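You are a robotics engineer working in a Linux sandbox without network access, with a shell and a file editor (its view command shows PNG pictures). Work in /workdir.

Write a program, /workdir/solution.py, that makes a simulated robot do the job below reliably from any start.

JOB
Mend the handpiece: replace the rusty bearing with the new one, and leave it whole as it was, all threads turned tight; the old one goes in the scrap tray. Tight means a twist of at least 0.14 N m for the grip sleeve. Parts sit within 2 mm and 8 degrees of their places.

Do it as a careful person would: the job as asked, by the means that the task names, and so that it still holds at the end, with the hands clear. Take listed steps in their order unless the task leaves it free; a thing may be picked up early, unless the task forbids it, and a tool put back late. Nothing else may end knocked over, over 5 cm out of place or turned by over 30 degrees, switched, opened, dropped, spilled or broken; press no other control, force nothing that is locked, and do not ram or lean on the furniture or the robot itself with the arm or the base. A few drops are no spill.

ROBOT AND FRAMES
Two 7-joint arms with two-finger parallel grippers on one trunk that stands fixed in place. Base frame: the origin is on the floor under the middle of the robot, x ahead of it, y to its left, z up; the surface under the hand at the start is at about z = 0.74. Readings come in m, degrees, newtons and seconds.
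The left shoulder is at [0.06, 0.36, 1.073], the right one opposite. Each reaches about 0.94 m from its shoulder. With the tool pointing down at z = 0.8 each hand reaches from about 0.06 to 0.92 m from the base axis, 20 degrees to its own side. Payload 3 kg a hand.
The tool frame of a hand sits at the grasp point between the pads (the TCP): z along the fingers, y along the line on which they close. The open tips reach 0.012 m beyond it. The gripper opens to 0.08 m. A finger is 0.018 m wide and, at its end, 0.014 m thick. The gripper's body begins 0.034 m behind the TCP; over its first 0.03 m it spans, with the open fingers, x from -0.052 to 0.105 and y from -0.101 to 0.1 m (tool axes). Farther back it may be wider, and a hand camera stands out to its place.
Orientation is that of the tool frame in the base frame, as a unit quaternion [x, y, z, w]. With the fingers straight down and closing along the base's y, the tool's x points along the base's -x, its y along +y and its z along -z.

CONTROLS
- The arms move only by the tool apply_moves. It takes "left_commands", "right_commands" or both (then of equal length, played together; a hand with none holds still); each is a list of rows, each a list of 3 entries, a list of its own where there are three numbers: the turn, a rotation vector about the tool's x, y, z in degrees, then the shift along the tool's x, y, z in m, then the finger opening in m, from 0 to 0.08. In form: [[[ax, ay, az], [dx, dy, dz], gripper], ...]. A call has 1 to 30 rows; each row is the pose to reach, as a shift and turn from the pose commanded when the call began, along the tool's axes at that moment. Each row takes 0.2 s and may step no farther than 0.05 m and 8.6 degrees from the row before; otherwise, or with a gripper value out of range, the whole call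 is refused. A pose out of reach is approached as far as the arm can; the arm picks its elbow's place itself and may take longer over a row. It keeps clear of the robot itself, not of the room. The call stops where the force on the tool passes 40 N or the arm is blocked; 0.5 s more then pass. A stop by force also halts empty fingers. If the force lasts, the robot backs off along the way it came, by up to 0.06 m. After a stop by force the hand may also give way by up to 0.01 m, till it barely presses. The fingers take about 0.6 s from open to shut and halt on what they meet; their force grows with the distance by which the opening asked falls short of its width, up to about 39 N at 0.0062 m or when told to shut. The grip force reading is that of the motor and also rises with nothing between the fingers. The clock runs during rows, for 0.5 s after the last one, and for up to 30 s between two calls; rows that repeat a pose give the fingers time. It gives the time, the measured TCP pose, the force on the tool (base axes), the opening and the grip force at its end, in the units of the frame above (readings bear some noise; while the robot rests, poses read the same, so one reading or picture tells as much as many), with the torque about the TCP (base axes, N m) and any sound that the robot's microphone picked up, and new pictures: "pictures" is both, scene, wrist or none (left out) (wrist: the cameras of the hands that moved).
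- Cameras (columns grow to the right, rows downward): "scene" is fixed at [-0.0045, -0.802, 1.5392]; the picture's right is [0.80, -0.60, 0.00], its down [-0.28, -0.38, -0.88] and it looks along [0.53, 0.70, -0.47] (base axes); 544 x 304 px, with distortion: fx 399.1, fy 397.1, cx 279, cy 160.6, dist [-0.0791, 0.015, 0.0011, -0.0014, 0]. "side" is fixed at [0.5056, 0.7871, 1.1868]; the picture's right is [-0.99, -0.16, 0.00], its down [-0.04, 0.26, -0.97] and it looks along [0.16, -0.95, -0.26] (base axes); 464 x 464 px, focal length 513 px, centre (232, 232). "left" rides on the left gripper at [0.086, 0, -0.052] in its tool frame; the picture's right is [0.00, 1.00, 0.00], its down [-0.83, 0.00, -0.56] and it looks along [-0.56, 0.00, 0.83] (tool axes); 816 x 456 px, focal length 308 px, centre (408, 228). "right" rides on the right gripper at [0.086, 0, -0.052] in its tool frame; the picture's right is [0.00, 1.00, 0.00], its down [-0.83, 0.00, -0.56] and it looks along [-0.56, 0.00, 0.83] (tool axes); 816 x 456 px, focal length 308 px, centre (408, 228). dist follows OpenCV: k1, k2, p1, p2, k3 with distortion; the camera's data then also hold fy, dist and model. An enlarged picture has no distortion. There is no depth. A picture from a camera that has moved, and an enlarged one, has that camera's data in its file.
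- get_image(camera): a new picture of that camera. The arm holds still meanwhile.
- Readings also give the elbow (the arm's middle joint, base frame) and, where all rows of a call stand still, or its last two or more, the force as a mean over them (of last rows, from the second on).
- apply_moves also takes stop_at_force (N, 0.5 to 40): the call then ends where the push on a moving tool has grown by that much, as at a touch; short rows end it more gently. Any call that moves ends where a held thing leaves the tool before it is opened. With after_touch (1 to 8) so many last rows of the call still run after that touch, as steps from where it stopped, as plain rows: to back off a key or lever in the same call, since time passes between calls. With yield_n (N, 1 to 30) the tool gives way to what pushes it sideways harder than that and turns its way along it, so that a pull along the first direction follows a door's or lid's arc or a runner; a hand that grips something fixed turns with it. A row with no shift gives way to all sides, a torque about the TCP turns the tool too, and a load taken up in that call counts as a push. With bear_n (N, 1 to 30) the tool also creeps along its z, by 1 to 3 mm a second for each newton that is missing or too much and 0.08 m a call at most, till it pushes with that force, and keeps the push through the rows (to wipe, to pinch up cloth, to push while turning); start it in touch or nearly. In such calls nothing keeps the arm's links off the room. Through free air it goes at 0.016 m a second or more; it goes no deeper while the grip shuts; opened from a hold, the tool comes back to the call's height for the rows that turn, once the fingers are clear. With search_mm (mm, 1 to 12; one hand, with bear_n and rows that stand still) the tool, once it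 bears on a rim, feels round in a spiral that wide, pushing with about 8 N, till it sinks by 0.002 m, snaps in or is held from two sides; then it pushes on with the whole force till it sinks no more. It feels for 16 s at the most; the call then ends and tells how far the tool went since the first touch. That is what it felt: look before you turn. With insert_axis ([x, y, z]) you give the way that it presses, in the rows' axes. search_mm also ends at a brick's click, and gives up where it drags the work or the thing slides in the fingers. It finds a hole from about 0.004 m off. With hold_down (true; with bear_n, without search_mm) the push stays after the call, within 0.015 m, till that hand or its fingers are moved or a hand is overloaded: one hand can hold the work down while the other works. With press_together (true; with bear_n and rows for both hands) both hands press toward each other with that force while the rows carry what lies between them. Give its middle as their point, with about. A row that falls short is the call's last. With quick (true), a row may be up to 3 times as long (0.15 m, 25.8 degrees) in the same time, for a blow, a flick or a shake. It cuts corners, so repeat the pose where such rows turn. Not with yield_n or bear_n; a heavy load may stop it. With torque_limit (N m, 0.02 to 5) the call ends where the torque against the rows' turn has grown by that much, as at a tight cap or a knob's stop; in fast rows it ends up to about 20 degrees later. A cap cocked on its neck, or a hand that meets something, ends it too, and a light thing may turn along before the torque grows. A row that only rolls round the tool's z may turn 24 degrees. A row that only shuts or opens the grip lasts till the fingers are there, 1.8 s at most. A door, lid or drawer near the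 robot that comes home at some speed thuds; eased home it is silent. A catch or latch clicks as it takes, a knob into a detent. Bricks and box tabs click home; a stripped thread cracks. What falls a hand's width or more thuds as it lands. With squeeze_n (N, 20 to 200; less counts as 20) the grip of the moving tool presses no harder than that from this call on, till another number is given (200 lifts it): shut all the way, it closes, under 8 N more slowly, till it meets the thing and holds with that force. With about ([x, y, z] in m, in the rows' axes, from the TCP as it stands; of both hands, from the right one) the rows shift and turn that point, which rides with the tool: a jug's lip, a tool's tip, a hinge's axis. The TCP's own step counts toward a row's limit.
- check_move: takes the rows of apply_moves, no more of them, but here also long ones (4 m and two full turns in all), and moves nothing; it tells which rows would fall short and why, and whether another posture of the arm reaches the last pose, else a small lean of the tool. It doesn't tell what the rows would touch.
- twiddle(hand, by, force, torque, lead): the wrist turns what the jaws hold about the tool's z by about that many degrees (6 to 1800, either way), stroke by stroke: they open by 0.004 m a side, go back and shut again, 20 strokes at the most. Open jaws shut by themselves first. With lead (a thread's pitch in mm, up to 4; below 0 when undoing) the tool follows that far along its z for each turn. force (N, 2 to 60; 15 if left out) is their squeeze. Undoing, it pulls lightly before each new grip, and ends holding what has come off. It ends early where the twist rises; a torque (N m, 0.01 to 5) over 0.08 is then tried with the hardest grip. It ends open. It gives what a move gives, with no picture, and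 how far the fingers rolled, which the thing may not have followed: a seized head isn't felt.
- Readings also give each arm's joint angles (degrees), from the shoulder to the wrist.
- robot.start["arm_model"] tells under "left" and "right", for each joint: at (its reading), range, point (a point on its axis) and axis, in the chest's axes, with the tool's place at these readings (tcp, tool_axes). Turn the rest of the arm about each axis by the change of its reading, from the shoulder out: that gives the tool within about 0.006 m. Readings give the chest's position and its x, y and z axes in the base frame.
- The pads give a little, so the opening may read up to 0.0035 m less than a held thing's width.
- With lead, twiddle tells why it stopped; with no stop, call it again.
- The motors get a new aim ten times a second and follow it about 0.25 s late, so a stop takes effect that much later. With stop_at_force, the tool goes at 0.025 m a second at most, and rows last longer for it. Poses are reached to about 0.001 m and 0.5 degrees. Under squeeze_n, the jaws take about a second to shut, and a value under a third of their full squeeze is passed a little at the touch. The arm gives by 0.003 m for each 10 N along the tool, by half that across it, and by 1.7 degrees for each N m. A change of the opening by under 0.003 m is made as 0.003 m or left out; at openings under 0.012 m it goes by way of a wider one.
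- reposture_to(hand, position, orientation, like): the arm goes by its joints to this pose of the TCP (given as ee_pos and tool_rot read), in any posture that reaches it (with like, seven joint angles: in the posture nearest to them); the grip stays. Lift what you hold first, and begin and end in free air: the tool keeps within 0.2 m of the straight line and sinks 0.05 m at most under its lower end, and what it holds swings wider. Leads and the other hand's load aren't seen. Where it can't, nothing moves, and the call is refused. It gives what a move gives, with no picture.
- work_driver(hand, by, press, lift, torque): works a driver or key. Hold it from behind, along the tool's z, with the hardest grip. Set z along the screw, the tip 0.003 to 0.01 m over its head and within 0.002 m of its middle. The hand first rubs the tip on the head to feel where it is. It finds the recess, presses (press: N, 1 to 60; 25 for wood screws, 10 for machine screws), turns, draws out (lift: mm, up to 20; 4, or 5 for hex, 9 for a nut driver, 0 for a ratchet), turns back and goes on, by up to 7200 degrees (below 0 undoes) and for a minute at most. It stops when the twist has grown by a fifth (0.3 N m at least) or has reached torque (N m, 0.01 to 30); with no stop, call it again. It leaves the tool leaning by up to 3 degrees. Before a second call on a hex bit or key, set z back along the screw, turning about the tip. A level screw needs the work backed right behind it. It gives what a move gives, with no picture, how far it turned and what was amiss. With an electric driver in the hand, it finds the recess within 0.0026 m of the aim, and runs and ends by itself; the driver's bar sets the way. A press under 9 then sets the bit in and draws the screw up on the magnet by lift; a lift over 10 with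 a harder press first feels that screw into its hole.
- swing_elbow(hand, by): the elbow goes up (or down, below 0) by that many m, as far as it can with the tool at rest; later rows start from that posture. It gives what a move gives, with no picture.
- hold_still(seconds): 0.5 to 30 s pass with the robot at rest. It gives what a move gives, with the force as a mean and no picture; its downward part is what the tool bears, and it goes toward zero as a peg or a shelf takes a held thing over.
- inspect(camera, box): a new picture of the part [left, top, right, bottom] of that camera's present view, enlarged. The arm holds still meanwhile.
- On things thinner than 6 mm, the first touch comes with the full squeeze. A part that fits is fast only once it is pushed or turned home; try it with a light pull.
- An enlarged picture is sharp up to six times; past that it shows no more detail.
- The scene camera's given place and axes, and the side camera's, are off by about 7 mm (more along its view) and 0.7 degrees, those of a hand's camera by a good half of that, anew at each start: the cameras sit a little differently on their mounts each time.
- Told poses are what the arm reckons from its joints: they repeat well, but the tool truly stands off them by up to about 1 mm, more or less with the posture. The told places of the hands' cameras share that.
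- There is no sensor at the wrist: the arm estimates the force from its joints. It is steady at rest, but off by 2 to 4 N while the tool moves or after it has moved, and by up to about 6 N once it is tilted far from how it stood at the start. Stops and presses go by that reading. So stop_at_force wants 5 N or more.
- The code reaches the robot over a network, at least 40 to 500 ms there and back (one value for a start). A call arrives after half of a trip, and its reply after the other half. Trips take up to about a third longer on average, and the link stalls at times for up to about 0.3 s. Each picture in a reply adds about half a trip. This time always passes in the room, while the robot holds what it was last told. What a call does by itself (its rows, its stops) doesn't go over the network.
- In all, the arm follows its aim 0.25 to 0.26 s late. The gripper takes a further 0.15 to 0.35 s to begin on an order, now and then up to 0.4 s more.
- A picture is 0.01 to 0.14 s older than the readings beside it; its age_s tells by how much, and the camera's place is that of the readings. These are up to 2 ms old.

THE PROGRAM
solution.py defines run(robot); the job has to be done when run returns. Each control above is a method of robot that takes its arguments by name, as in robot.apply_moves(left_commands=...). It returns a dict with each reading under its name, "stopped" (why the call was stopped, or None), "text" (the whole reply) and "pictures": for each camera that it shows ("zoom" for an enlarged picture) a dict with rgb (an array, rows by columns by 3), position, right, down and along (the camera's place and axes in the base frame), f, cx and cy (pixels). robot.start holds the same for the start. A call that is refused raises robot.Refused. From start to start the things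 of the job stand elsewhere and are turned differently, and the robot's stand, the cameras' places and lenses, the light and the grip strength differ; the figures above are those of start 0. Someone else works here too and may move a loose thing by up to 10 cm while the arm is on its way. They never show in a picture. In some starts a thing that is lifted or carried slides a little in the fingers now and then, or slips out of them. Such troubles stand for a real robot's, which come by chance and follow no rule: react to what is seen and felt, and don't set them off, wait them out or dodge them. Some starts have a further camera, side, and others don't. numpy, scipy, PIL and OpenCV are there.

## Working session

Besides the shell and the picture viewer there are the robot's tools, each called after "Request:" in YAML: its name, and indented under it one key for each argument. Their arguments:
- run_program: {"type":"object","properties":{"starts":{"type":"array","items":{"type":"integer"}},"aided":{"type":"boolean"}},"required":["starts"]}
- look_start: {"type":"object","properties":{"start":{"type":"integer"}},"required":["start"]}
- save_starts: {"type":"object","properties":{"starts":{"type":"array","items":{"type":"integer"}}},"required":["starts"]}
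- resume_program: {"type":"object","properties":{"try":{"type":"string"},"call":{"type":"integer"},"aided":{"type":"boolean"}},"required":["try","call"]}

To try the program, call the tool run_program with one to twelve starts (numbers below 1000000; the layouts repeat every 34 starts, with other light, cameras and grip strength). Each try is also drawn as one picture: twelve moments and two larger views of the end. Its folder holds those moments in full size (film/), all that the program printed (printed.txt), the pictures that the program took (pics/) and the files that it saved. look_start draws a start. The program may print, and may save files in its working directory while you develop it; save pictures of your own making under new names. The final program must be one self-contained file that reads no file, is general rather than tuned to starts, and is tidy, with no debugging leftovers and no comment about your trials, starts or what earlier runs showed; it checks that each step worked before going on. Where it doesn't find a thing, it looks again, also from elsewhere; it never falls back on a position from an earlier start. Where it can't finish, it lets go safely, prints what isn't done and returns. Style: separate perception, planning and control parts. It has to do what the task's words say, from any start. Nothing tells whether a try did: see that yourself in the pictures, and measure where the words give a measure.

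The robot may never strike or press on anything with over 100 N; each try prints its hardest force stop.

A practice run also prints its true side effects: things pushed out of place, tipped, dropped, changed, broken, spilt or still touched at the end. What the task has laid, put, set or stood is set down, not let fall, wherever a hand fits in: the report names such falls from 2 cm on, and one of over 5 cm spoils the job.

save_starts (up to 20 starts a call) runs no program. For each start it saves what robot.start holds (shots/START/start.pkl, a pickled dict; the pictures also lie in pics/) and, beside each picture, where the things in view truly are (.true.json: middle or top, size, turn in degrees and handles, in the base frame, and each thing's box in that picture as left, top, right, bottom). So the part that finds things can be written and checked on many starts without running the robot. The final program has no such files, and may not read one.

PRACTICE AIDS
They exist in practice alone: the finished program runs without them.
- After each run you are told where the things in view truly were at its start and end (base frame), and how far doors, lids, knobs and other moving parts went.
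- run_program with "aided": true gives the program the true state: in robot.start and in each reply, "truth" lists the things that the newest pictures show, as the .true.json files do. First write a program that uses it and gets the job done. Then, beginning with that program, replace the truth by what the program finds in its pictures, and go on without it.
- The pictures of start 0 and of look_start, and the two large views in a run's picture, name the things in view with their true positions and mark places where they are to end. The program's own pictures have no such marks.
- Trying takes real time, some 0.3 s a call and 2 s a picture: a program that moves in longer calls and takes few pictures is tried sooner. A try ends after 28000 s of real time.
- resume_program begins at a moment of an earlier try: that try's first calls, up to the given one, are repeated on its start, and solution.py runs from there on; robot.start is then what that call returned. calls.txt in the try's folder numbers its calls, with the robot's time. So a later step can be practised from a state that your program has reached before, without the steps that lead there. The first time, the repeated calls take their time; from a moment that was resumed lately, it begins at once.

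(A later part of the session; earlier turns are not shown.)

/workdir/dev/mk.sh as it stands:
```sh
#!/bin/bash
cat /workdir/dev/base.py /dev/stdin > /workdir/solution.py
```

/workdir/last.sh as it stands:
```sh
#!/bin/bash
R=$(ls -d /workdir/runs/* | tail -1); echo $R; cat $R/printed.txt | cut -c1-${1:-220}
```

```bash
cd /workdir; R=runs/017_start0; head -3 $R/calls.txt; sed -n 200,226p $R/calls.txt | tr '\n' ';'; ls $R/pics | tail -8; ls $R/film; ls runs/016_start0/pics | tail -8
```

```text
1 3.1 s apply_moves
2 4.0 s apply_moves
3 6.7 s apply_moves
200 382.2 s apply_moves;201 383.1 s apply_moves;202 383.3 s inspect;203 385.2 s apply_moves;204 386.8 s apply_moves;205 390.7 s apply_moves;206 391.6 s apply_moves;207 394.0 s apply_moves;208 395.1 s apply_moves;209 396.2 s apply_moves;210 397.3 s apply_moves;211 398.4 s apply_moves;212 399.5 s apply_moves;213 400.6 s apply_moves;214 401.7 s apply_moves;215 402.8 s apply_moves;216 403.9 s apply_moves;217 405.0 s apply_moves;218 406.1 s apply_moves;219 407.2 s apply_moves;220 408.3 s apply_moves;221 409.4 s apply_moves;222 410.4 s apply_moves;223 410.6 s inspect;224 411.9 s apply_moves;225 412.9 s apply_moves;226 414.0 s apply_moves;264_zoom.json
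264_zoom.png
431_zoom.json
431_zoom.png
00_313s.png
01_331s.png
02_349s.png
03_391s.png
04_412s.png
05_434s.png
06_457s.png
07_482s.png
08_508s.png
09_565s.png
10_596s.png
11_600s.png
263_zoom.json
263_zoom.png
269_zoom.json
269_zoom.png
272_zoom.json
272_zoom.png
273_zoom.json
273_zoom.png
```

```bash
cd /workdir; cat > dev/base.py <<'E'
import numpy as np, cv2, json
from scipy.spatial.transform import Rotation as Rot
np.set_printoptions(precision=4, suppress=True, linewidth=160)
CAM = np.array([0.086, 0, -0.052])
UP = np.array([0, 0, 1.0])
CT = np.array([[0, 1, 0], [-0.8263, 0, -0.5633], [-0.5633, 0, 0.8263]]).T

def tool(az, tilt=0.0):
    a = np.radians(az)
    x = np.array([np.cos(a), np.sin(a), 0]); z = -UP
    return np.column_stack([x, np.cross(z, x), z]) @ Rot.from_euler('y', tilt, degrees=True).as_matrix()
def rv(R): return Rot.from_matrix(R).as_rotvec(degrees=True)
def rm(v): return Rot.from_rotvec(v, degrees=True).as_matrix()
def heard(r): return ''.join(l[7:] for l in r['text'].split('\n') if 'heard' in l)

class Hand:
    def __init__(s, robot, side):
        s.robot, s.side = robot, side
        s.take(robot.start); s.grip = s.w if s.r[side + '_grasp_force'] < 5 else 0.0; s.reset()
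    def reset(s):
        s.ap, s.aR = s.p.copy(), s.R.copy(); s.vp = s.vr = 1.0
    def take(s, r):
        s.r = r; k = s.side
        s.p = np.array(r[k + '_ee_pos']); s.R = Rot.from_quat(r[k + '_tool_rot']).as_matrix()
        s.F = np.array(r[k + '_wrist_force']); s.T = np.array(r[k + '_wrist_torque']); s.w = r[k + '_width']
        s.q = np.array(r[k + '_joint angles'])
        return r
    def show(s, tag=''):
        r = s.r
        extra = [l for l in r['text'].split('\n') if not l.startswith(('left_', 'right_', 'chest', 'time_s', 'left joints', 'right joints', 'stops so far')) and l != r['stopped']]
        print(f"[{tag}] t={r['time_s']} p={s.p} F={s.F} T={s.T} w={s.w} g={r[s.side+'_grasp_force']} q7={s.q[6]} stop={(r['stopped'] or '')[:70]}", extra or '')
    def play(s, poses, free=True, **kw):
        rows = [[list(rv(s.aR.T @ R)), list(s.aR.T @ (p - s.ap)), s.grip] for p, R in poses]
        r = s.take(s.robot.apply_moves(**{s.side + '_commands': rows}, **kw))
        p, R = poses[-1]
        if r['stopped'] or 'out of reach' in r['text'] or 'bear_n' in kw or 'yield_n' in kw:
            if r['stopped'] and 'as far along' in r['stopped'] and 'bear_n' not in kw and np.linalg.norm(p - s.ap) > 1e-4 and np.linalg.norm(rv(s.aR.T @ R)) < 1:
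                d = (p - s.ap) / np.linalg.norm(p - s.ap); s.ap = s.ap + d * (d @ (s.p - s.ap)); s.vp += 0.5
            else: s.reset()
            return r
        s.vp += (np.linalg.norm(p - s.ap) / 0.1) ** 2 * (s.vr + 0.05) + 0.02; s.vr += 0.02
        s.ap, s.aR = np.array(p), R
        if free:
            g = s.vp / (s.vp + 1); s.ap = s.ap + g * (s.p - s.ap); s.vp *= 1 - g
            g = s.vr / (s.vr + 1); s.aR = s.aR @ rm(g * rv(s.aR.T @ s.R)); s.vr *= 1 - g
        return r
    def go(s, p=None, R=None, grip=None, step=0.03, astep=8.0, hold=0, **kw):
        p = s.ap if p is None else np.array(p, float); R = s.aR if R is None else R
        if grip is not None: s.grip = grip
        while True:
            d = p - s.ap; v = rv(s.aR.T @ R)
            n = int(max(1, np.ceil(np.linalg.norm(d) / step), np.ceil(np.linalg.norm(v) / astep)))
            m = min(n, 30 - hold)
            poses = [(s.ap + d * i / n, s.aR @ rm(v * i / n)) for i in range(1, m + 1)]
            r = s.play(poses + [poses[-1]] * hold, **kw)
            if m == n or r['stopped']: return r
    def fine(s, p, R, tol=0.0003, n=10):
        p = np.array(p, float); s.go(p, R)
        for i in range(n):
            e = p - s.p
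            if np.linalg.norm(e[:2]) < tol and abs(e[2]) < 0.0006: break
            w = np.array([np.cos(2.4 * i), np.sin(2.4 * i), 2.0]) * 0.001
            s.play([(p + w, R), (p, R), (p, R)])
        return i
    def jaws(s, w, n=4, **kw):
        s.grip = w
        return s.play([(s.ap, s.aR)] * n, free=w > 0, **kw)
    def look_at(s, target, cam_pos):
        al = np.array(target) - cam_pos; al /= np.linalg.norm(al)
        right = -np.cross(al, UP); right /= np.linalg.norm(right)
        R = np.column_stack([right, np.cross(al, right), al]) @ CT.T
        return np.array(cam_pos) - R @ CAM, R
    def campic(s):
        return s.robot.get_image(camera=s.side)['pictures'][s.side]
    def zoom(s, P, size, name):
        v = (s.R @ CT).T @ (np.array(P) - s.p - s.R @ CAM)
        u, v, d = 408 + 308.3 * v[0] / v[2], 228 + 308.3 * v[1] / v[2], v[2]
        h = max(38, 308.3 * size / d / 2); w = h * 816 / 456
        u = np.clip(u, w, 816 - w); v = np.clip(v, h, 456 - h)
        r = s.robot.inspect(camera=s.side, box=[int(u - w), int(v - h), int(u + w), int(v + h)])
        save(name, r['pictures']['zoom'], r.get('truth'), s.w); return r

def save(name, p, truth=None, w=None):
    cv2.imwrite(name + '.png', p['rgb'][:, :, ::-1])
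    json.dump({**{k: np.asarray(v).tolist() for k, v in p.items() if k != 'rgb'}, 'truth': truth, 'width': w}, open(name + '.json', 'w'))

def truth(r, names=None):
    for x in r.get('truth') or []:
        if 'centre' in x and (names is None or any(n in x['name'] for n in names)):
            print('   ', x['name'], x['centre'], 'yaw', x['yaw'], 'tilt', x['tilt'], x['foot_top_z'])

def ring_tcp(c, zb, az, t, ahead=0.001, clear=0.0008):
    R = tool(az, t); a = np.radians(az)
    corner = np.array([c[0] - ahead * np.cos(a), c[1] - ahead * np.sin(a), zb + clear])
    return corner - R @ np.array([-0.009, 0, 0.012]), R

def profile(L, d, n, until=None):
    z0 = L.p[2]; o = []
    for i in range(n):
        L.go(L.ap + [0, 0, d], free=False, hold=1)
        o.append('%.1f:%.0f,%.0f,%.0f%s' % (L.p[2] * 1000, L.F[0], L.F[1], L.F[2], heard(L.r)))
        if L.r['stopped'] or (until and until(L)): break
    print('  ', ' '.join(o), L.w, L.r['stopped'])
    return not L.r['stopped']
E
dev/mk.sh <<'E'
def run(robot):
    L, Rr = Hand(robot, 'left'), Hand(robot, 'right')
    H = np.array([0.69, 0.07, 0.0]); B = np.array([0.77, 0.27, 0.0]); AZ = -20
    Z = lambda z: np.array([0, 0, z])
    Rr.go(*Rr.look_at(H + Z(0.88), H + [-0.11, -0.29, 0.99]))
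    L.go(H + Z(1.0), tool(90)); L.go(R=tool(AZ, 20), grip=0.02)
    Rr.zoom(H + Z(1.05), 0.25, 'hand0'); Rr.zoom(H + Z(0.85), 0.2, 'o_all')
    L.go(R=tool(AZ + 90, 0)); Rr.zoom(H + Z(1.05), 0.25, 'hand1'); L.go(R=tool(AZ, 20))
    # bur
    p, R = ring_tcp(H, 0.902, AZ, 20, ahead=0.003, clear=0); L.fine(p + Z(0.03), R); L.zoom(H + Z(0.9), 0.04, 'bur_seat'); L.fine(p, R); L.jaws(0, 6, squeeze_n=200)
    L.go(p + Z(0.035), step=0.003, free=False); L.show('bur'); L.zoom(H + Z(0.912), 0.05, 'bur_held'); Rr.zoom(H + Z(0.91), 0.06, 'o_bur_held')
    off = p - H - Z(0.868)
    L.go(B + off + Z(0.92)); L.fine(B + off + Z(0.764), R); L.zoom(B + Z(0.77), 0.05, 'bur_block')
    L.go(B + off + Z(0.743), step=0.002, stop_at_force=6); L.show('block')
    if L.p[2] > off[2] + 0.75: return
    L.jaws(0.02); L.go(L.ap + Z(0.03)); truth(L.zoom(B + Z(0.775), 0.05, 'bur_parked'), ['grinding']); L.go(L.ap + Z(0.13))
    def park(Q, p_rel, R, name, w):
        L.go(Q + p_rel + Z(0.9)); L.go(Q + p_rel + Z(0.748), R); L.go(Q + p_rel + Z(0.734), step=0.002, stop_at_force=6); L.show('down ' + name)
        L.jaws(w); L.go(L.ap + Z(0.03)); truth(L.zoom(Q + Z(0.755), 0.05, name + '_parked'), [name]); L.go(Q + p_rel + Z(0.92))
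    # cone
    R = tool(AZ); p = H + Z(0.877); L.go(H + Z(0.94), R, grip=0.04); L.zoom(H + Z(0.875), 0.05, 'cone_seat'); L.fine(p, R); L.jaws(0, 6)
    if not profile(L, 0.002, 8, lambda L: L.p[2] > 0.882): return
    L.go(H + Z(0.91), step=0.005); L.zoom(H + Z(0.89), 0.06, 'cone_held'); Rr.zoom(H + Z(0.89), 0.06, 'o_cone_held')
    park(np.array([0.58, 0.30, 0]), Z(0.014), R, 'cone', 0.04)
    # sleeve
    L.go(H + Z(0.92), R); L.zoom(H + Z(0.875), 0.04, 'sleeve_seat'); L.fine(H + Z(0.8495), R); L.jaws(0, 6)
    for k in range(4):
        L.take(robot.twiddle(hand='left', by=-1800, force=30, lead=-1.0)); L.reset(); L.show('tw')
        if L.w < 0.03: break
    else: return
    L.grip = 0; L.go(H + Z(0.928), step=0.005); L.go(R=tool(AZ + 170)); L.go(R=tool(AZ + 80)); L.go(R=R); L.zoom(H + Z(0.9), 0.07, 'sleeve_held'); truth(Rr.zoom(H + Z(0.9), 0.08, 'o_sleeve_held'), ['sleeve'])
    park(np.array([0.66, 0.30, 0]), Z(0.034), R, 'sleeve', 0.045)
    for k, (name, zb, clear) in enumerate([('red', 0.855, -0.0005), ('spring', 0.845, 0.0012), ('spacer', 0.833, 0.0012), ('rusty', 0.826, -0.001)]):
        p, R = ring_tcp(H, zb, AZ, 30, clear=clear)
        L.go([p[0], p[1], 0.92], R, grip=0.026); L.zoom(H + Z(0.87), 0.04, name + '_seat'); Rr.zoom(H + Z(0.85), 0.08, 'o_' + name + '_seat')
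        L.go(p + Z(0.002), R, step=0.01, stop_at_force=8); L.fine(p, R)
        L.jaws(0.0, 6); L.show(name)
        if not profile(L, 0.003 if k in (0, 3) else 0.02, 30, lambda L: L.p[2] > p[2] + 0.89 - zb): return
        L.go(p + Z(0.895 - zb), R)
        truth(L.zoom(H + Z(0.893), 0.03, name + '_held'), [name]); Rr.zoom(H + Z(0.89), 0.04, 'o_' + name + '_held')
        if k < 3: park(np.array([0.62 - 0.01 * k, 0.16 - 0.04 * k, 0]), p - H - Z(zb), R, name, 0.026)
E
```

```text
(no output)
```

Request:
run_program:
  starts: [0]
  aided: true

```text
start 0: the program ran to its end; ended at 225 s after 95 calls; force stops 0; side effects: none; picture: runs/018_start0/film.png
truly, at the start (base frame, m): bearing middle [0.598, -0.032, 0.743], turned -76.0 degrees; grip sleeve middle [0.69, 0.07, 0.842], turned -90.0 degrees; nose cone middle [0.69, 0.07, 0.877], turned -90.0 degrees; grinding bur middle [0.69, 0.07, 0.892], turned -90.0 degrees; scrap tray top [0.715, -0.128, 0.744], turned 78.0 degrees; scrap tray middle [0.715, -0.128, 0.751], turned 78.0 degrees
truly, at the end (base frame, m): bearing middle [0.598, -0.032, 0.743], turned -76.0 degrees; brass spacer middle [0.69, 0.07, 0.839], turned -90.0 degrees; preload spring middle [0.69, 0.07, 0.85], turned -90.0 degrees; red bearing middle [0.69, 0.07, 0.88], turned -89.0 degrees; grip sleeve middle [0.661, 0.3, 0.767], turned 92.0 degrees; nose cone middle [0.58, 0.299, 0.753], turned -91.0 degrees; grinding bur middle [0.771, 0.271, 0.769], turned -93.0 degrees; rusty bearing middle [0.69, 0.07, 0.829], turned -90.0 degrees; scrap tray top [0.715, -0.128, 0.744], turned 78.0 degrees; leaflet middle [0.937, 0.03, 0.873], turned -98.0 degrees; scrap tray middle [0.715, -0.128, 0.751], turned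 78.0 degrees; bur block middle [0.77, 0.27, 0.75], turned -90.0 degrees
[bur] t=38.7 p=[0.6911 0.0701 0.9511] F=[-0.2  0.6 -3.2] T=[ 0.01  0.04 -0.16] w=0.0049 g=38.6 q7=-157.1 stop= ['heard: pop']
[block] t=47.2 p=[0.7719 0.2695 0.7939] F=[-0.6  0.6  0.1] T=[-0.06  0.09  0.03] w=0.0048 g=39.0 q7=-177.3 stop=stopped in row 11 (left hand): the force on the tool changed by as muc 
    grinding bur [0.771, 0.271, 0.769] yaw -93.0 tilt 2 [0.745, 0.794]
   876.9:2,1,-5 881.2:2,1,0pop 882.7:2,2,-0 0.0215 None
[down cone] t=76.4 p=[0.5799 0.299  0.7537] F=[ 0.3  0.1 -0.2] T=[-0.06  0.08 -0.15] w=0.0215 g=38.6 q7=-172.4 stop=stopped in row 6 (left hand): the force on the tool changed by as much 
    nose cone [0.58, 0.299, 0.753] yaw -91.0 tilt 0 [0.74, 0.767]
[tw] t=156.9 p=[0.69   0.0695 0.8519] F=[ 1.  -0.3 -1.6] T=[-0.06  0.23 -0.13] w=0.0382 g=0.1 q7=115.4 stop= ['fingers rolled: -1020.0', 'strokes: 6']
[tw] t=174.7 p=[0.6897 0.0698 0.8575] F=[ 2.5 -1.5 -1.2] T=[ 0.26  0.34 -0.18] w=0.0242 g=26.2 q7=115.6 stop=it has come off its thread and is still held ['fingers rolled: -180.0', 'strokes: 2', 'stopped: it has come off its thread and is still held']
    grip sleeve [0.69, 0.07, 0.921] yaw 92.0 tilt 0 [0.894, 0.948]
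[down sleeve] t=195.4 p=[0.6608 0.3003 0.7744] F=[ 1.5  0.3 -0.4] T=[ 0.05  0.32 -0.25] w=0.024 g=38.4 q7=-175.5 stop=stopped in row 7 (left hand): the force on the tool changed by as much 
    grip sleeve [0.661, 0.3, 0.767] yaw 92.0 tilt 0 [0.74, 0.794]
[red] t=212.9 p=[0.6908 0.0696 0.8694] F=[0.2 0.1 0.5] T=[ 0.07  0.34 -0.14] w=0.0131 g=39.2 q7=-135.0 stop= 
   869.4:-1,-0,-7 869.5:-2,-0,-16 872.4:-2,-0,-17 875.6:-2,-1,-17 878.6:-2,-1,-18 882.5:-1,-2,-17 885.8:-2,-2,-18 887.8:-3,-3,-18 890.5:-3,-3,-18 893.1:-4,-3,-19 904.1:1,-1,-0 0.0 stopped in row 2 (left hand): the held thing left the tool; the commanded pose is now the measured one
```

```bash
cd /workdir; ./last.sh 500 | head -22
```

```text
/workdir/runs/018_start0
[bur] t=38.7 p=[0.6911 0.0701 0.9511] F=[-0.2  0.6 -3.2] T=[ 0.01  0.04 -0.16] w=0.0049 g=38.6 q7=-157.1 stop= ['heard: pop']
[block] t=47.2 p=[0.7719 0.2695 0.7939] F=[-0.6  0.6  0.1] T=[-0.06  0.09  0.03] w=0.0048 g=39.0 q7=-177.3 stop=stopped in row 11 (left hand): the force on the tool changed by as muc 
    grinding bur [0.771, 0.271, 0.769] yaw -93.0 tilt 2 [0.745, 0.794]
   876.9:2,1,-5 881.2:2,1,0pop 882.7:2,2,-0 0.0215 None
[down cone] t=76.4 p=[0.5799 0.299  0.7537] F=[ 0.3  0.1 -0.2] T=[-0.06  0.08 -0.15] w=0.0215 g=38.6 q7=-172.4 stop=stopped in row 6 (left hand): the force on the tool changed by as much 
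    nose cone [0.58, 0.299, 0.753] yaw -91.0 tilt 0 [0.74, 0.767]
[tw] t=156.9 p=[0.69   0.0695 0.8519] F=[ 1.  -0.3 -1.6] T=[-0.06  0.23 -0.13] w=0.0382 g=0.1 q7=115.4 stop= ['fingers rolled: -1020.0', 'strokes: 6']
[tw] t=174.7 p=[0.6897 0.0698 0.8575] F=[ 2.5 -1.5 -1.2] T=[ 0.26  0.34 -0.18] w=0.0242 g=26.2 q7=115.6 stop=it has come off its thread and is still held ['fingers rolled: -180.0', 'strokes: 2', 'stopped: it has come off its thread and is still held']
    grip sleeve [0.69, 0.07, 0.921] yaw 92.0 tilt 0 [0.894, 0.948]
[down sleeve] t=195.4 p=[0.6608 0.3003 0.7744] F=[ 1.5  0.3 -0.4] T=[ 0.05  0.32 -0.25] w=0.024 g=38.4 q7=-175.5 stop=stopped in row 7 (left hand): the force on the tool changed by as much 
    grip sleeve [0.661, 0.3, 0.767] yaw 92.0 tilt 0 [0.74, 0.794]
[red] t=212.9 p=[0.6908 0.0696 0.8694] F=[0.2 0.1 0.5] T=[ 0.07  0.34 -0.14] w=0.0131 g=39.2 q7=-135.0 stop= 
   869.4:-1,-0,-7 869.5:-2,-0,-16 872.4:-2,-0,-17 875.6:-2,-1,-17 878.6:-2,-1,-18 882.5:-1,-2,-17 885.8:-2,-2,-18 887.8:-3,-3,-18 890.5:-3,-3,-18 893.1:-4,-3,-19 904.1:1,-1,-0 0.0 stopped in row 2 (left hand): the held thing left the tool; the commanded pose is now the measured one
```

```bash
cd /workdir; cat > dev/t_tear.py <<'E'
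Z = lambda z: np.array([0, 0, z])
def tear(robot, L, H, AZ):
    B = H + [0.08, 0.2, 0]
    L.go(H + Z(1.0), tool(90)); L.go(R=tool(AZ, 20), grip=0.02)
    p, R = ring_tcp(H, 0.902, AZ, 20, ahead=0.003, clear=0); L.go(p + Z(0.03), R); L.fine(p, R); L.jaws(0, 6, squeeze_n=200)
    profile(L, 0.001, 12, lambda L: L.p[2] > p[2] + 0.002)
    L.go(p + Z(0.035), step=0.003, free=False)
    off = p - H - Z(0.868)
    L.go(B + off + Z(0.92)); L.fine(B + off + Z(0.764), R)
    L.go(B + off + Z(0.743), step=0.002, stop_at_force=6)
    if L.p[2] > off[2] + 0.75: print('no hole'); return
    L.jaws(0.02); L.go(L.ap + Z(0.16))
    def park(Q, p_rel, R, name, w):
        L.go(Q + p_rel + Z(0.9)); L.go(Q + p_rel + Z(0.748), R); L.go(Q + p_rel + Z(0.734), step=0.002, stop_at_force=6)
        L.jaws(w); L.go(Q + p_rel + Z(0.92))
    R = tool(AZ); p = H + Z(0.877); L.go(H + Z(0.94), R, grip=0.04); L.fine(p, R); L.jaws(0, 6); print('cone', heard(L.r))
    if not profile(L, 0.001, 16, lambda L: L.p[2] > 0.881): return
    L.go(H + Z(0.91), step=0.005)
    park(H + [-0.11, 0.23, 0], Z(0.014), R, 'cone', 0.04)
    L.go(H + Z(0.92), R); L.fine(H + Z(0.8495), R); L.jaws(0, 6)
    for k in range(4):
        L.take(robot.twiddle(hand='left', by=-1800, force=30, lead=-1.0)); L.reset()
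        if L.w < 0.03: break
    else: return
    L.grip = 0; L.go(H + Z(0.928), step=0.005); L.go(R=tool(AZ + 170)); L.go(R=tool(AZ + 80)); L.go(R=R)
    park(H + [-0.03, 0.23, 0], Z(0.034), R, 'sleeve', 0.045)
    return park
E
cat dev/t_tear.py - <<'E' | dev/mk.sh
def run(robot):
    L, Rr = Hand(robot, 'left'), Hand(robot, 'right')
    H = np.array([t['centre'] for t in robot.start['truth'] if t['name'] == 'grip sleeve'][0]) * [1, 1, 0]
    AZ = np.degrees(np.arctan2(H[1] - 0.36, H[0] - 0.06))
    Rr.go([0.45, -0.4, 1.1])
    park = tear(robot, L, H, AZ)
    if not park: return
    for k, (name, zb, clear) in enumerate([('red', 0.855, -0.004), ('spring', 0.845, 0.0012), ('spacer', 0.833, 0.0012), ('rusty', 0.826, -0.002)]):
        p, R = ring_tcp(H, zb, AZ, 30, clear=clear, ahead=0.002)
        L.go([p[0], p[1], 0.92], R, grip=0.026)
        L.go(p + Z(0.002), R, step=0.01, stop_at_force=8); L.fine(p, R)
        L.jaws(0.0, 6); L.show(name)
        if not profile(L, 0.006 if k in (0, 3) else 0.02, 30, lambda L: L.p[2] > p[2] + 0.89 - zb): return
        L.go(p + Z(0.895 - zb), R)
        truth(L.zoom(H + Z(0.893), 0.03, name + '_held'), [name])
        if k < 3: park(H + [-0.07 - 0.01 * k, 0.09 - 0.04 * k, 0], p - H - Z(zb + min(clear, 0)), R, name, 0.026)
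E
```

```text
(no output)
```

Request:
run_program:
  starts: [0,34,6,7,16,20]
  aided: true

```text
start 0: the program ran to its end; ended at 294 s after 119 calls; force stops 1, the hardest at 48 N; side effects: none; picture: runs/019_start0/film.png
truly, at the start (base frame, m): bearing middle [0.598, -0.032, 0.743], turned -76.0 degrees; grip sleeve middle [0.69, 0.07, 0.842], turned -90.0 degrees; nose cone middle [0.69, 0.07, 0.877], turned -90.0 degrees; grinding bur middle [0.69, 0.07, 0.892], turned -90.0 degrees; scrap tray top [0.715, -0.128, 0.744], turned 78.0 degrees; scrap tray middle [0.715, -0.128, 0.751], turned 78.0 degrees
truly, at the end (base frame, m): bearing middle [0.598, -0.032, 0.743], turned -76.0 degrees; brass spacer middle [0.601, 0.08, 0.746], turned -90.0 degrees; preload spring middle [0.61, 0.121, 0.745], turned -91.0 degrees; red bearing middle [0.62, 0.16, 0.743], turned -92.0 degrees; grip sleeve middle [0.659, 0.301, 0.767], turned 87.0 degrees; nose cone middle [0.581, 0.3, 0.753], turned -102.0 degrees; grinding bur middle [0.769, 0.271, 0.769], turned -97.0 degrees; rusty bearing middle [0.69, 0.07, 0.864], turned -92.0 degrees; scrap tray top [0.715, -0.128, 0.744], turned 78.0 degrees; scrap tray middle [0.715, -0.128, 0.751], turned 78.0 degrees; leaflet middle [0.937, 0.03, 0.873], turned -98.0 degrees; bur block middle [0.77, 0.27, 0.75], turned -90.0 degrees
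   916.2:1,1,-3 916.3:0,1,-6 921.0:2,0,1pop 0.0049 None
cone 
   877.2:2,-2,1 877.2:3,-3,-1 877.2:4,-3,-3 877.3:4,-3,-5 877.3:5,-4,-6 883.3:2,0,1pop 0.0216 None
[red] t=205.4 p=[0.6898 0.0698 0.8661] F=[ 1.5 -2.3 -1. ] T=[0.11 0.39 0.02] w=0.0132 g=38.9 q7=-143.8 stop= 
   866.1:4,-4,-12 867.4:5,-4,-19 877.7:-1,-0,-18 884.3:-2,-0,-18 890.2:-3,-1,-18 903.0:-0,-1,0 0.0131 None
    red bearing [0.69, 0.071, 0.895] yaw -92.0 tilt 2 [0.892, 0.898]
[spring] t=233.2 p=[0.6899 0.0701 0.861 ] F=[ 0.2 -0.7 -1. ] T=[ 0.09  0.29 -0.02] w=0.0103 g=39.2 q7=-143.1 stop= 
   880.6:3,-1,0 901.4:1,-2,0 920.7:1,0,1 0.0104 None
    preload spring [0.689, 0.069, 0.901] yaw -91.0 tilt 1 [0.895, 0.906]
[spacer] t=255.8 p=[0.6896 0.07   0.8489] F=[ 0.8 -0.5 -0.1] T=[ 0.17  0.33 -0.05] w=0.0105 g=39.4 q7=-138.5 stop= 
   868.8:-1,0,-1 888.6:0,-1,0 909.2:1,0,-0 0.0105 None
    brass spacer [0.69, 0.07, 0.901] yaw -90.0 tilt 0 [0.895, 0.907]
[rusty] t=281.5 p=[0.6899 0.07   0.8393] F=[-0.1 -1.1 -1.8] T=[-0.01  0.32  0.01] w=0.015 g=39.3 q7=-137.1 stop= 
   839.6:2,-3,-11 842.6:3,-3,-17 852.0:-2,-1,-17 857.9:-3,-1,-16 864.5:-5,-1,-16 870.3:-4,-0,-16 883.0:2,-2,-0 883.0:-1,-1,-11 883.0:1,-4,-26 883.0:0,-4,-36 883.0:-4,-1,-8 0.0056 stopped in row 2 (left hand): the force on the tool passed its limit at 48 N (the readings are from after the stop); the commanded pose is now the measured one

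start 34: the program ran to its end; ended at 288 s after 117 calls; force stops 1, the hardest at 44 N; side effects: none; picture: runs/019_start34/film.png
truly, at the start (base frame, m): bearing middle [0.598, -0.032, 0.743], turned -76.0 degrees; grip sleeve middle [0.69, 0.07, 0.842], turned -90.0 degrees; nose cone middle [0.69, 0.07, 0.877], turned -90.0 degrees; grinding bur middle [0.69, 0.07, 0.892], turned -90.0 degrees; scrap tray top [0.715, -0.128, 0.744], turned 78.0 degrees
truly, at the end (base frame, m): bearing middle [0.598, -0.032, 0.743], turned -76.0 degrees; brass spacer middle [0.601, 0.08, 0.746], turned -90.0 degrees; preload spring middle [0.611, 0.121, 0.745], turned -91.0 degrees; red bearing middle [0.62, 0.162, 0.743], turned -90.0 degrees; grip sleeve middle [0.659, 0.3, 0.767], turned 88.0 degrees; nose cone middle [0.58, 0.3, 0.753], turned -90.0 degrees; grinding bur middle [0.769, 0.27, 0.769], turned -96.0 degrees; rusty bearing middle [0.69, 0.07, 0.851], turned -92.0 degrees; scrap tray top [0.715, -0.128, 0.744], turned 78.0 degrees; scrap tray middle [0.715, -0.128, 0.751], turned 78.0 degrees; leaflet middle [0.937, 0.03, 0.873], turned -98.0 degrees; bur block middle [0.77, 0.27, 0.75], turned -90.0 degrees
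   916.3:2,-1,-1 919.8:4,-1,0pop 0.005 None
cone 
   877.4:0,1,-1 877.4:-0,0,-3 877.4:-0,-1,-6 877.4:-0,-1,-9 877.5:-1,-1,-12 883.5:0,0,-2pop 0.0217 None
[red] t=207.6 p=[0.6898 0.0699 0.8656] F=[ 0.2 -2.5 -0.4] T=[0.05 0.14 0.07] w=0.0133 g=30.8 q7=-145.0 stop= 
   865.6:3,-3,-11 873.1:0,-1,-15 880.1:-2,-2,-15 886.2:-1,-3,-16 896.2:2,-2,-1 901.9:2,-3,-3 0.0133 None
    red bearing [0.69, 0.07, 0.898] yaw -91.0 tilt 0 [0.895, 0.901]
[spring] t=234.1 p=[0.6897 0.0702 0.8616] F=[ 0.7 -3.  -0.8] T=[0.3  0.14 0.11] w=0.0103 g=31.1 q7=-142.2 stop= 
   881.5:-0,-3,-1 900.6:-0,-3,-1 921.1:-0,-3,-1 0.0103 None
    preload spring [0.69, 0.07, 0.899] yaw -91.0 tilt 0 [0.894, 0.905]
[spacer] t=255.8 p=[0.6897 0.0699 0.8495] F=[ 1.2 -1.8  0.1] T=[0.11 0.12 0.08] w=0.0105 g=31.5 q7=-139.0 stop= 
   868.9:2,-3,-2 889.1:-0,-2,-2 909.3:2,-2,-2 0.0105 None
    brass spacer [0.69, 0.07, 0.901] yaw -90.0 tilt 0 [0.895, 0.907]
[rusty] t=278.0 p=[0.6897 0.0698 0.8391] F=[ 0.2 -4.5 -0.7] T=[0.17 0.1  0.16] w=0.0151 g=31.1 q7=-136.5 stop= 
   839.2:3,-6,-11 840.0:5,-7,-20 846.4:3,-7,-21 854.2:-1,-5,-20 862.3:-0,-4,-20 872.8:0,-4,-13 872.8:4,-6,-22 872.8:6,-8,-33 872.9:1,-2,-9 0.0058 stopped in row 2 (left hand): the force on the tool passed its limit at 44 N (the readings are from after the stop); the commanded pose is now the measured one

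start 6: the program ran to its end; ended at 272 s after 115 calls; force stops 1, the hardest at 46 N; side effects: none; picture: runs/019_start6/film.png
truly, at the start (base frame, m): bearing middle [0.67, -0.036, 0.743], turned 83.0 degrees; grip sleeve middle [0.69, 0.07, 0.842], turned -90.0 degrees; nose cone middle [0.69, 0.07, 0.877], turned -90.0 degrees; grinding bur middle [0.69, 0.07, 0.892], turned -90.0 degrees; scrap tray top [0.7, -0.18, 0.744], turned -90.0 degrees
truly, at the end (base frame, m): bearing middle [0.67, -0.036, 0.743], turned 83.0 degrees; brass spacer middle [0.6, 0.08, 0.746], turned -91.0 degrees; preload spring middle [0.611, 0.121, 0.745], turned -90.0 degrees; red bearing middle [0.619, 0.16, 0.743], turned -92.0 degrees; grip sleeve middle [0.659, 0.302, 0.767], turned 88.0 degrees; nose cone middle [0.58, 0.3, 0.753], turned -90.0 degrees; grinding bur middle [0.77, 0.271, 0.769], turned -99.0 degrees; rusty bearing middle [0.69, 0.07, 0.833], turned -92.0 degrees; scrap tray top [0.7, -0.18, 0.744], turned -90.0 degrees; bur block middle [0.77, 0.27, 0.75], turned -90.0 degrees; leaflet middle [0.952, 0.052, 0.873], turned -88.0 degrees; scrap tray middle [0.7, -0.18, 0.751], turned -90.0 degrees
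   916.7:-1,-2,-1 916.7:-1,-3,-3 916.7:-0,-4,-5 916.7:0,-4,-7 916.6:1,-3,-8 921.8:-0,-2,-2pop 0.0048 None
cone 
   876.5:-1,-5,-0 876.5:0,-6,-2 876.5:1,-6,-4 881.0:-1,-3,-0pop 881.5:-0,-2,-2 0.0218 None
[red] t=194.3 p=[0.6894 0.0696 0.8659] F=[ 0.5 -2.9  1.9] T=[-0.15  0.31  0.12] w=0.0131 g=38.7 q7=-144.6 stop= 
   866.0:3,-4,-8 868.4:4,-5,-14 875.2:-1,-4,-16 882.2:-2,-4,-16 890.3:-2,-3,-14 901.8:2,-1,0 0.0131 None
    red bearing [0.691, 0.071, 0.897] yaw -92.0 tilt 0 [0.894, 0.9]
[spring] t=220.6 p=[0.6895 0.0697 0.8614] F=[-0.4 -2.7  0. ] T=[-0.15  0.25 -0.24] w=0.0102 g=38.0 q7=-142.6 stop= 
   880.8:0,-2,-2 900.6:0,-2,-1 920.3:-1,-2,-2 0.0102 None
    preload spring [0.691, 0.07, 0.899] yaw -91.0 tilt 0 [0.894, 0.904]
[spacer] t=241.2 p=[0.6899 0.0698 0.8495] F=[-0.8 -4.6 -1.8] T=[ 0.03 -0.06  0.02] w=0.0106 g=37.7 q7=-138.4 stop= 
   869.6:-0,-2,-1 888.6:-1,-1,-1 908.7:-0,-1,-1 0.0106 None
    brass spacer [0.69, 0.071, 0.9] yaw -91.0 tilt 0 [0.894, 0.906]
[rusty] t=264.8 p=[0.6893 0.0698 0.8394] F=[-1.2 -4.8  1.3] T=[ 0.09 -0.07 -0.06] w=0.015 g=37.9 q7=-137.1 stop= 
   839.4:2,-7,-9 839.6:5,-8,-20 846.2:1,-8,-21 856.1:-0,-5,-15 856.2:2,-6,-26 856.2:5,-8,-37 856.3:2,-2,-6 0.0058 stopped in row 2 (left hand): the force on the tool passed its limit at 46 N (the readings are from after the stop); the commanded pose is now the measured one

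start 7: the program crashed; ended at 0 s after 1 calls; force stops 0; side effects: none; picture: runs/019_start7/film.png
truly, at the start (base frame, m): bearing middle [0.781, 0.009, 0.743], turned 73.0 degrees; grip sleeve middle [0.69, 0.17, 0.842], turned -90.0 degrees; nose cone middle [0.69, 0.17, 0.877], turned -90.0 degrees; grinding bur middle [0.69, 0.17, 0.892], turned -90.0 degrees; scrap tray top [0.653, -0.048, 0.744], turned 164.0 degrees; scrap tray middle [0.653, -0.048, 0.751], turned 164.0 degrees
truly, at the end (base frame, m): bearing middle [0.781, 0.009, 0.743], turned 73.0 degrees; grip sleeve middle [0.69, 0.17, 0.842], turned -90.0 degrees; nose cone middle [0.69, 0.17, 0.877], turned -90.0 degrees; grinding bur middle [0.69, 0.17, 0.892], turned -90.0 degrees; scrap tray top [0.653, -0.048, 0.744], turned 164.0 degrees; scrap tray middle [0.653, -0.048, 0.751], turned 164.0 degrees
Traceback (most recent call last):
  File "solution.py", line 136, in run
    Rr.go([0.45, -0.4, 1.1])
    ~~~~~^^^^^^^^^^^^^^^^^^^
  File "solution.py", line 55, in go
    r = s.play(poses + [poses[-1]] * hold, **kw)
  File "solution.py", line 34, in play
    r = s.take(s.robot.apply_moves(**{s.side + '_commands': rows}, **kw))
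               ~~~~~~~~~~~~~~~~~~~^^^^^^^^^^^^^^^^^^^^^^^^^^^^^^^^^^^^^^
Refused: 0.0801 is not a number from 0 to 0.08

start 16: the program ran to its end; ended at 217 s after 72 calls; force stops 1, the hardest at 47 N; side effects: none; picture: runs/019_start16/film.png
truly, at the start (base frame, m): bearing middle [0.802, 0.06, 0.743], turned 31.0 degrees; grip sleeve middle [0.69, 0.07, 0.842], turned -90.0 degrees; nose cone middle [0.69, 0.07, 0.877], turned -90.0 degrees; grinding bur middle [0.69, 0.07, 0.892], turned -90.0 degrees; scrap tray top [0.727, -0.107, 0.744], turned -97.0 degrees; scrap tray middle [0.727, -0.107, 0.751], turned -97.0 degrees
truly, at the end (base frame, m): bearing middle [0.802, 0.06, 0.743], turned 31.0 degrees; brass spacer middle [0.69, 0.07, 0.839], turned -90.0 degrees; preload spring middle [0.69, 0.07, 0.85], turned -90.0 degrees; red bearing middle [0.69, 0.07, 0.862], turned -92.0 degrees; grip sleeve middle [0.661, 0.3, 0.767], turned 88.0 degrees; nose cone middle [0.58, 0.3, 0.753], turned -91.0 degrees; grinding bur middle [0.771, 0.27, 0.769], turned -95.0 degrees; rusty bearing middle [0.69, 0.07, 0.829], turned -90.0 degrees; scrap tray top [0.727, -0.107, 0.744], turned -97.0 degrees; scrap tray middle [0.727, -0.107, 0.751], turned -97.0 degrees; bur block middle [0.77, 0.27, 0.75], turned -90.0 degrees; leaflet middle [0.961, 0.062, 0.873], turned -83.0 degrees
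   916.3:0,-1,-2 917.6:2,-4,-0pop 918.6:1,-2,-1 0.0049 None
cone 
   876.4:1,-3,-3 876.4:2,-2,-6 876.4:2,-1,-9 880.4:-1,0,0pop 881.0:-0,0,-2 882.1:0,-1,-1 0.0216 None
[red] t=210.8 p=[0.6892 0.0699 0.8664] F=[ 0.8 -1.7 -0.2] T=[0.09 0.16 0.1 ] w=0.0133 g=31.8 q7=-143.7 stop= 
   866.4:-0,-2,-12 871.4:-3,-1,-20 877.9:-1,-3,-21 881.7:3,-4,-24 881.7:6,-6,-35 881.8:-2,0,-10 0.0057 stopped in row 2 (left hand): the force on the tool passed its limit at 47 N (the readings are from after the stop); the commanded pose is now the measured one

start 20: the program ran to its end; ended at 208 s after 62 calls; force stops 1, the hardest at 42 N; side effects: none; picture: runs/019_start20/film.png
truly, at the start (base frame, m): bearing middle [0.724, 0.17, 0.743], turned 3.0 degrees; grip sleeve middle [0.69, 0.07, 0.842], turned -90.0 degrees; nose cone middle [0.69, 0.07, 0.877], turned -90.0 degrees; grinding bur middle [0.69, 0.07, 0.892], turned -90.0 degrees; scrap tray top [0.58, -0.105, 0.744], turned 5.0 degrees; scrap tray middle [0.58, -0.105, 0.751], turned 5.0 degrees
truly, at the end (base frame, m): bearing middle [0.724, 0.17, 0.743], turned 3.0 degrees; brass spacer middle [0.69, 0.07, 0.839], turned -90.0 degrees; preload spring middle [0.69, 0.07, 0.85], turned -90.0 degrees; red bearing middle [0.69, 0.07, 0.865], turned -92.0 degrees; grip sleeve middle [0.66, 0.3, 0.767], turned 88.0 degrees; nose cone middle [0.58, 0.301, 0.753], turned -90.0 degrees; grinding bur middle [0.77, 0.271, 0.769], turned -97.0 degrees; rusty bearing middle [0.69, 0.07, 0.829], turned -90.0 degrees; scrap tray top [0.58, -0.105, 0.744], turned 5.0 degrees; leaflet middle [0.92, 0.135, 0.873], turned -95.0 degrees; scrap tray middle [0.58, -0.105, 0.751], turned 5.0 degrees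; bur block middle [0.77, 0.27, 0.75], turned -90.0 degrees
   916.4:0,-1,-3 916.4:-0,-0,-7 920.6:2,-2,-0pop 0.0049 None
cone 
   876.7:-0,-1,-3 876.7:-0,-1,-6 876.8:-1,-1,-9 876.8:-1,-1,-12 882.5:0,1,-1pop 0.0217 None
[red] t=199.5 p=[0.6896 0.0698 0.866 ] F=[ 0.  -0.8 -0.1] T=[-0.21 -0.04  0.28] w=0.0131 g=35.6 q7=-144.1 stop= 
   866.0:3,-2,-11 867.0:5,-4,-18 873.1:-1,-2,-19 879.8:-2,-2,-18 887.3:-0,-3,-19 887.3:4,-6,-30 887.3:3,-2,-8 0.0055 stopped in row 2 (left hand): the force on the tool passed its limit at 42 N (the readings are from after the stop); the commanded pose is now the measured one
```

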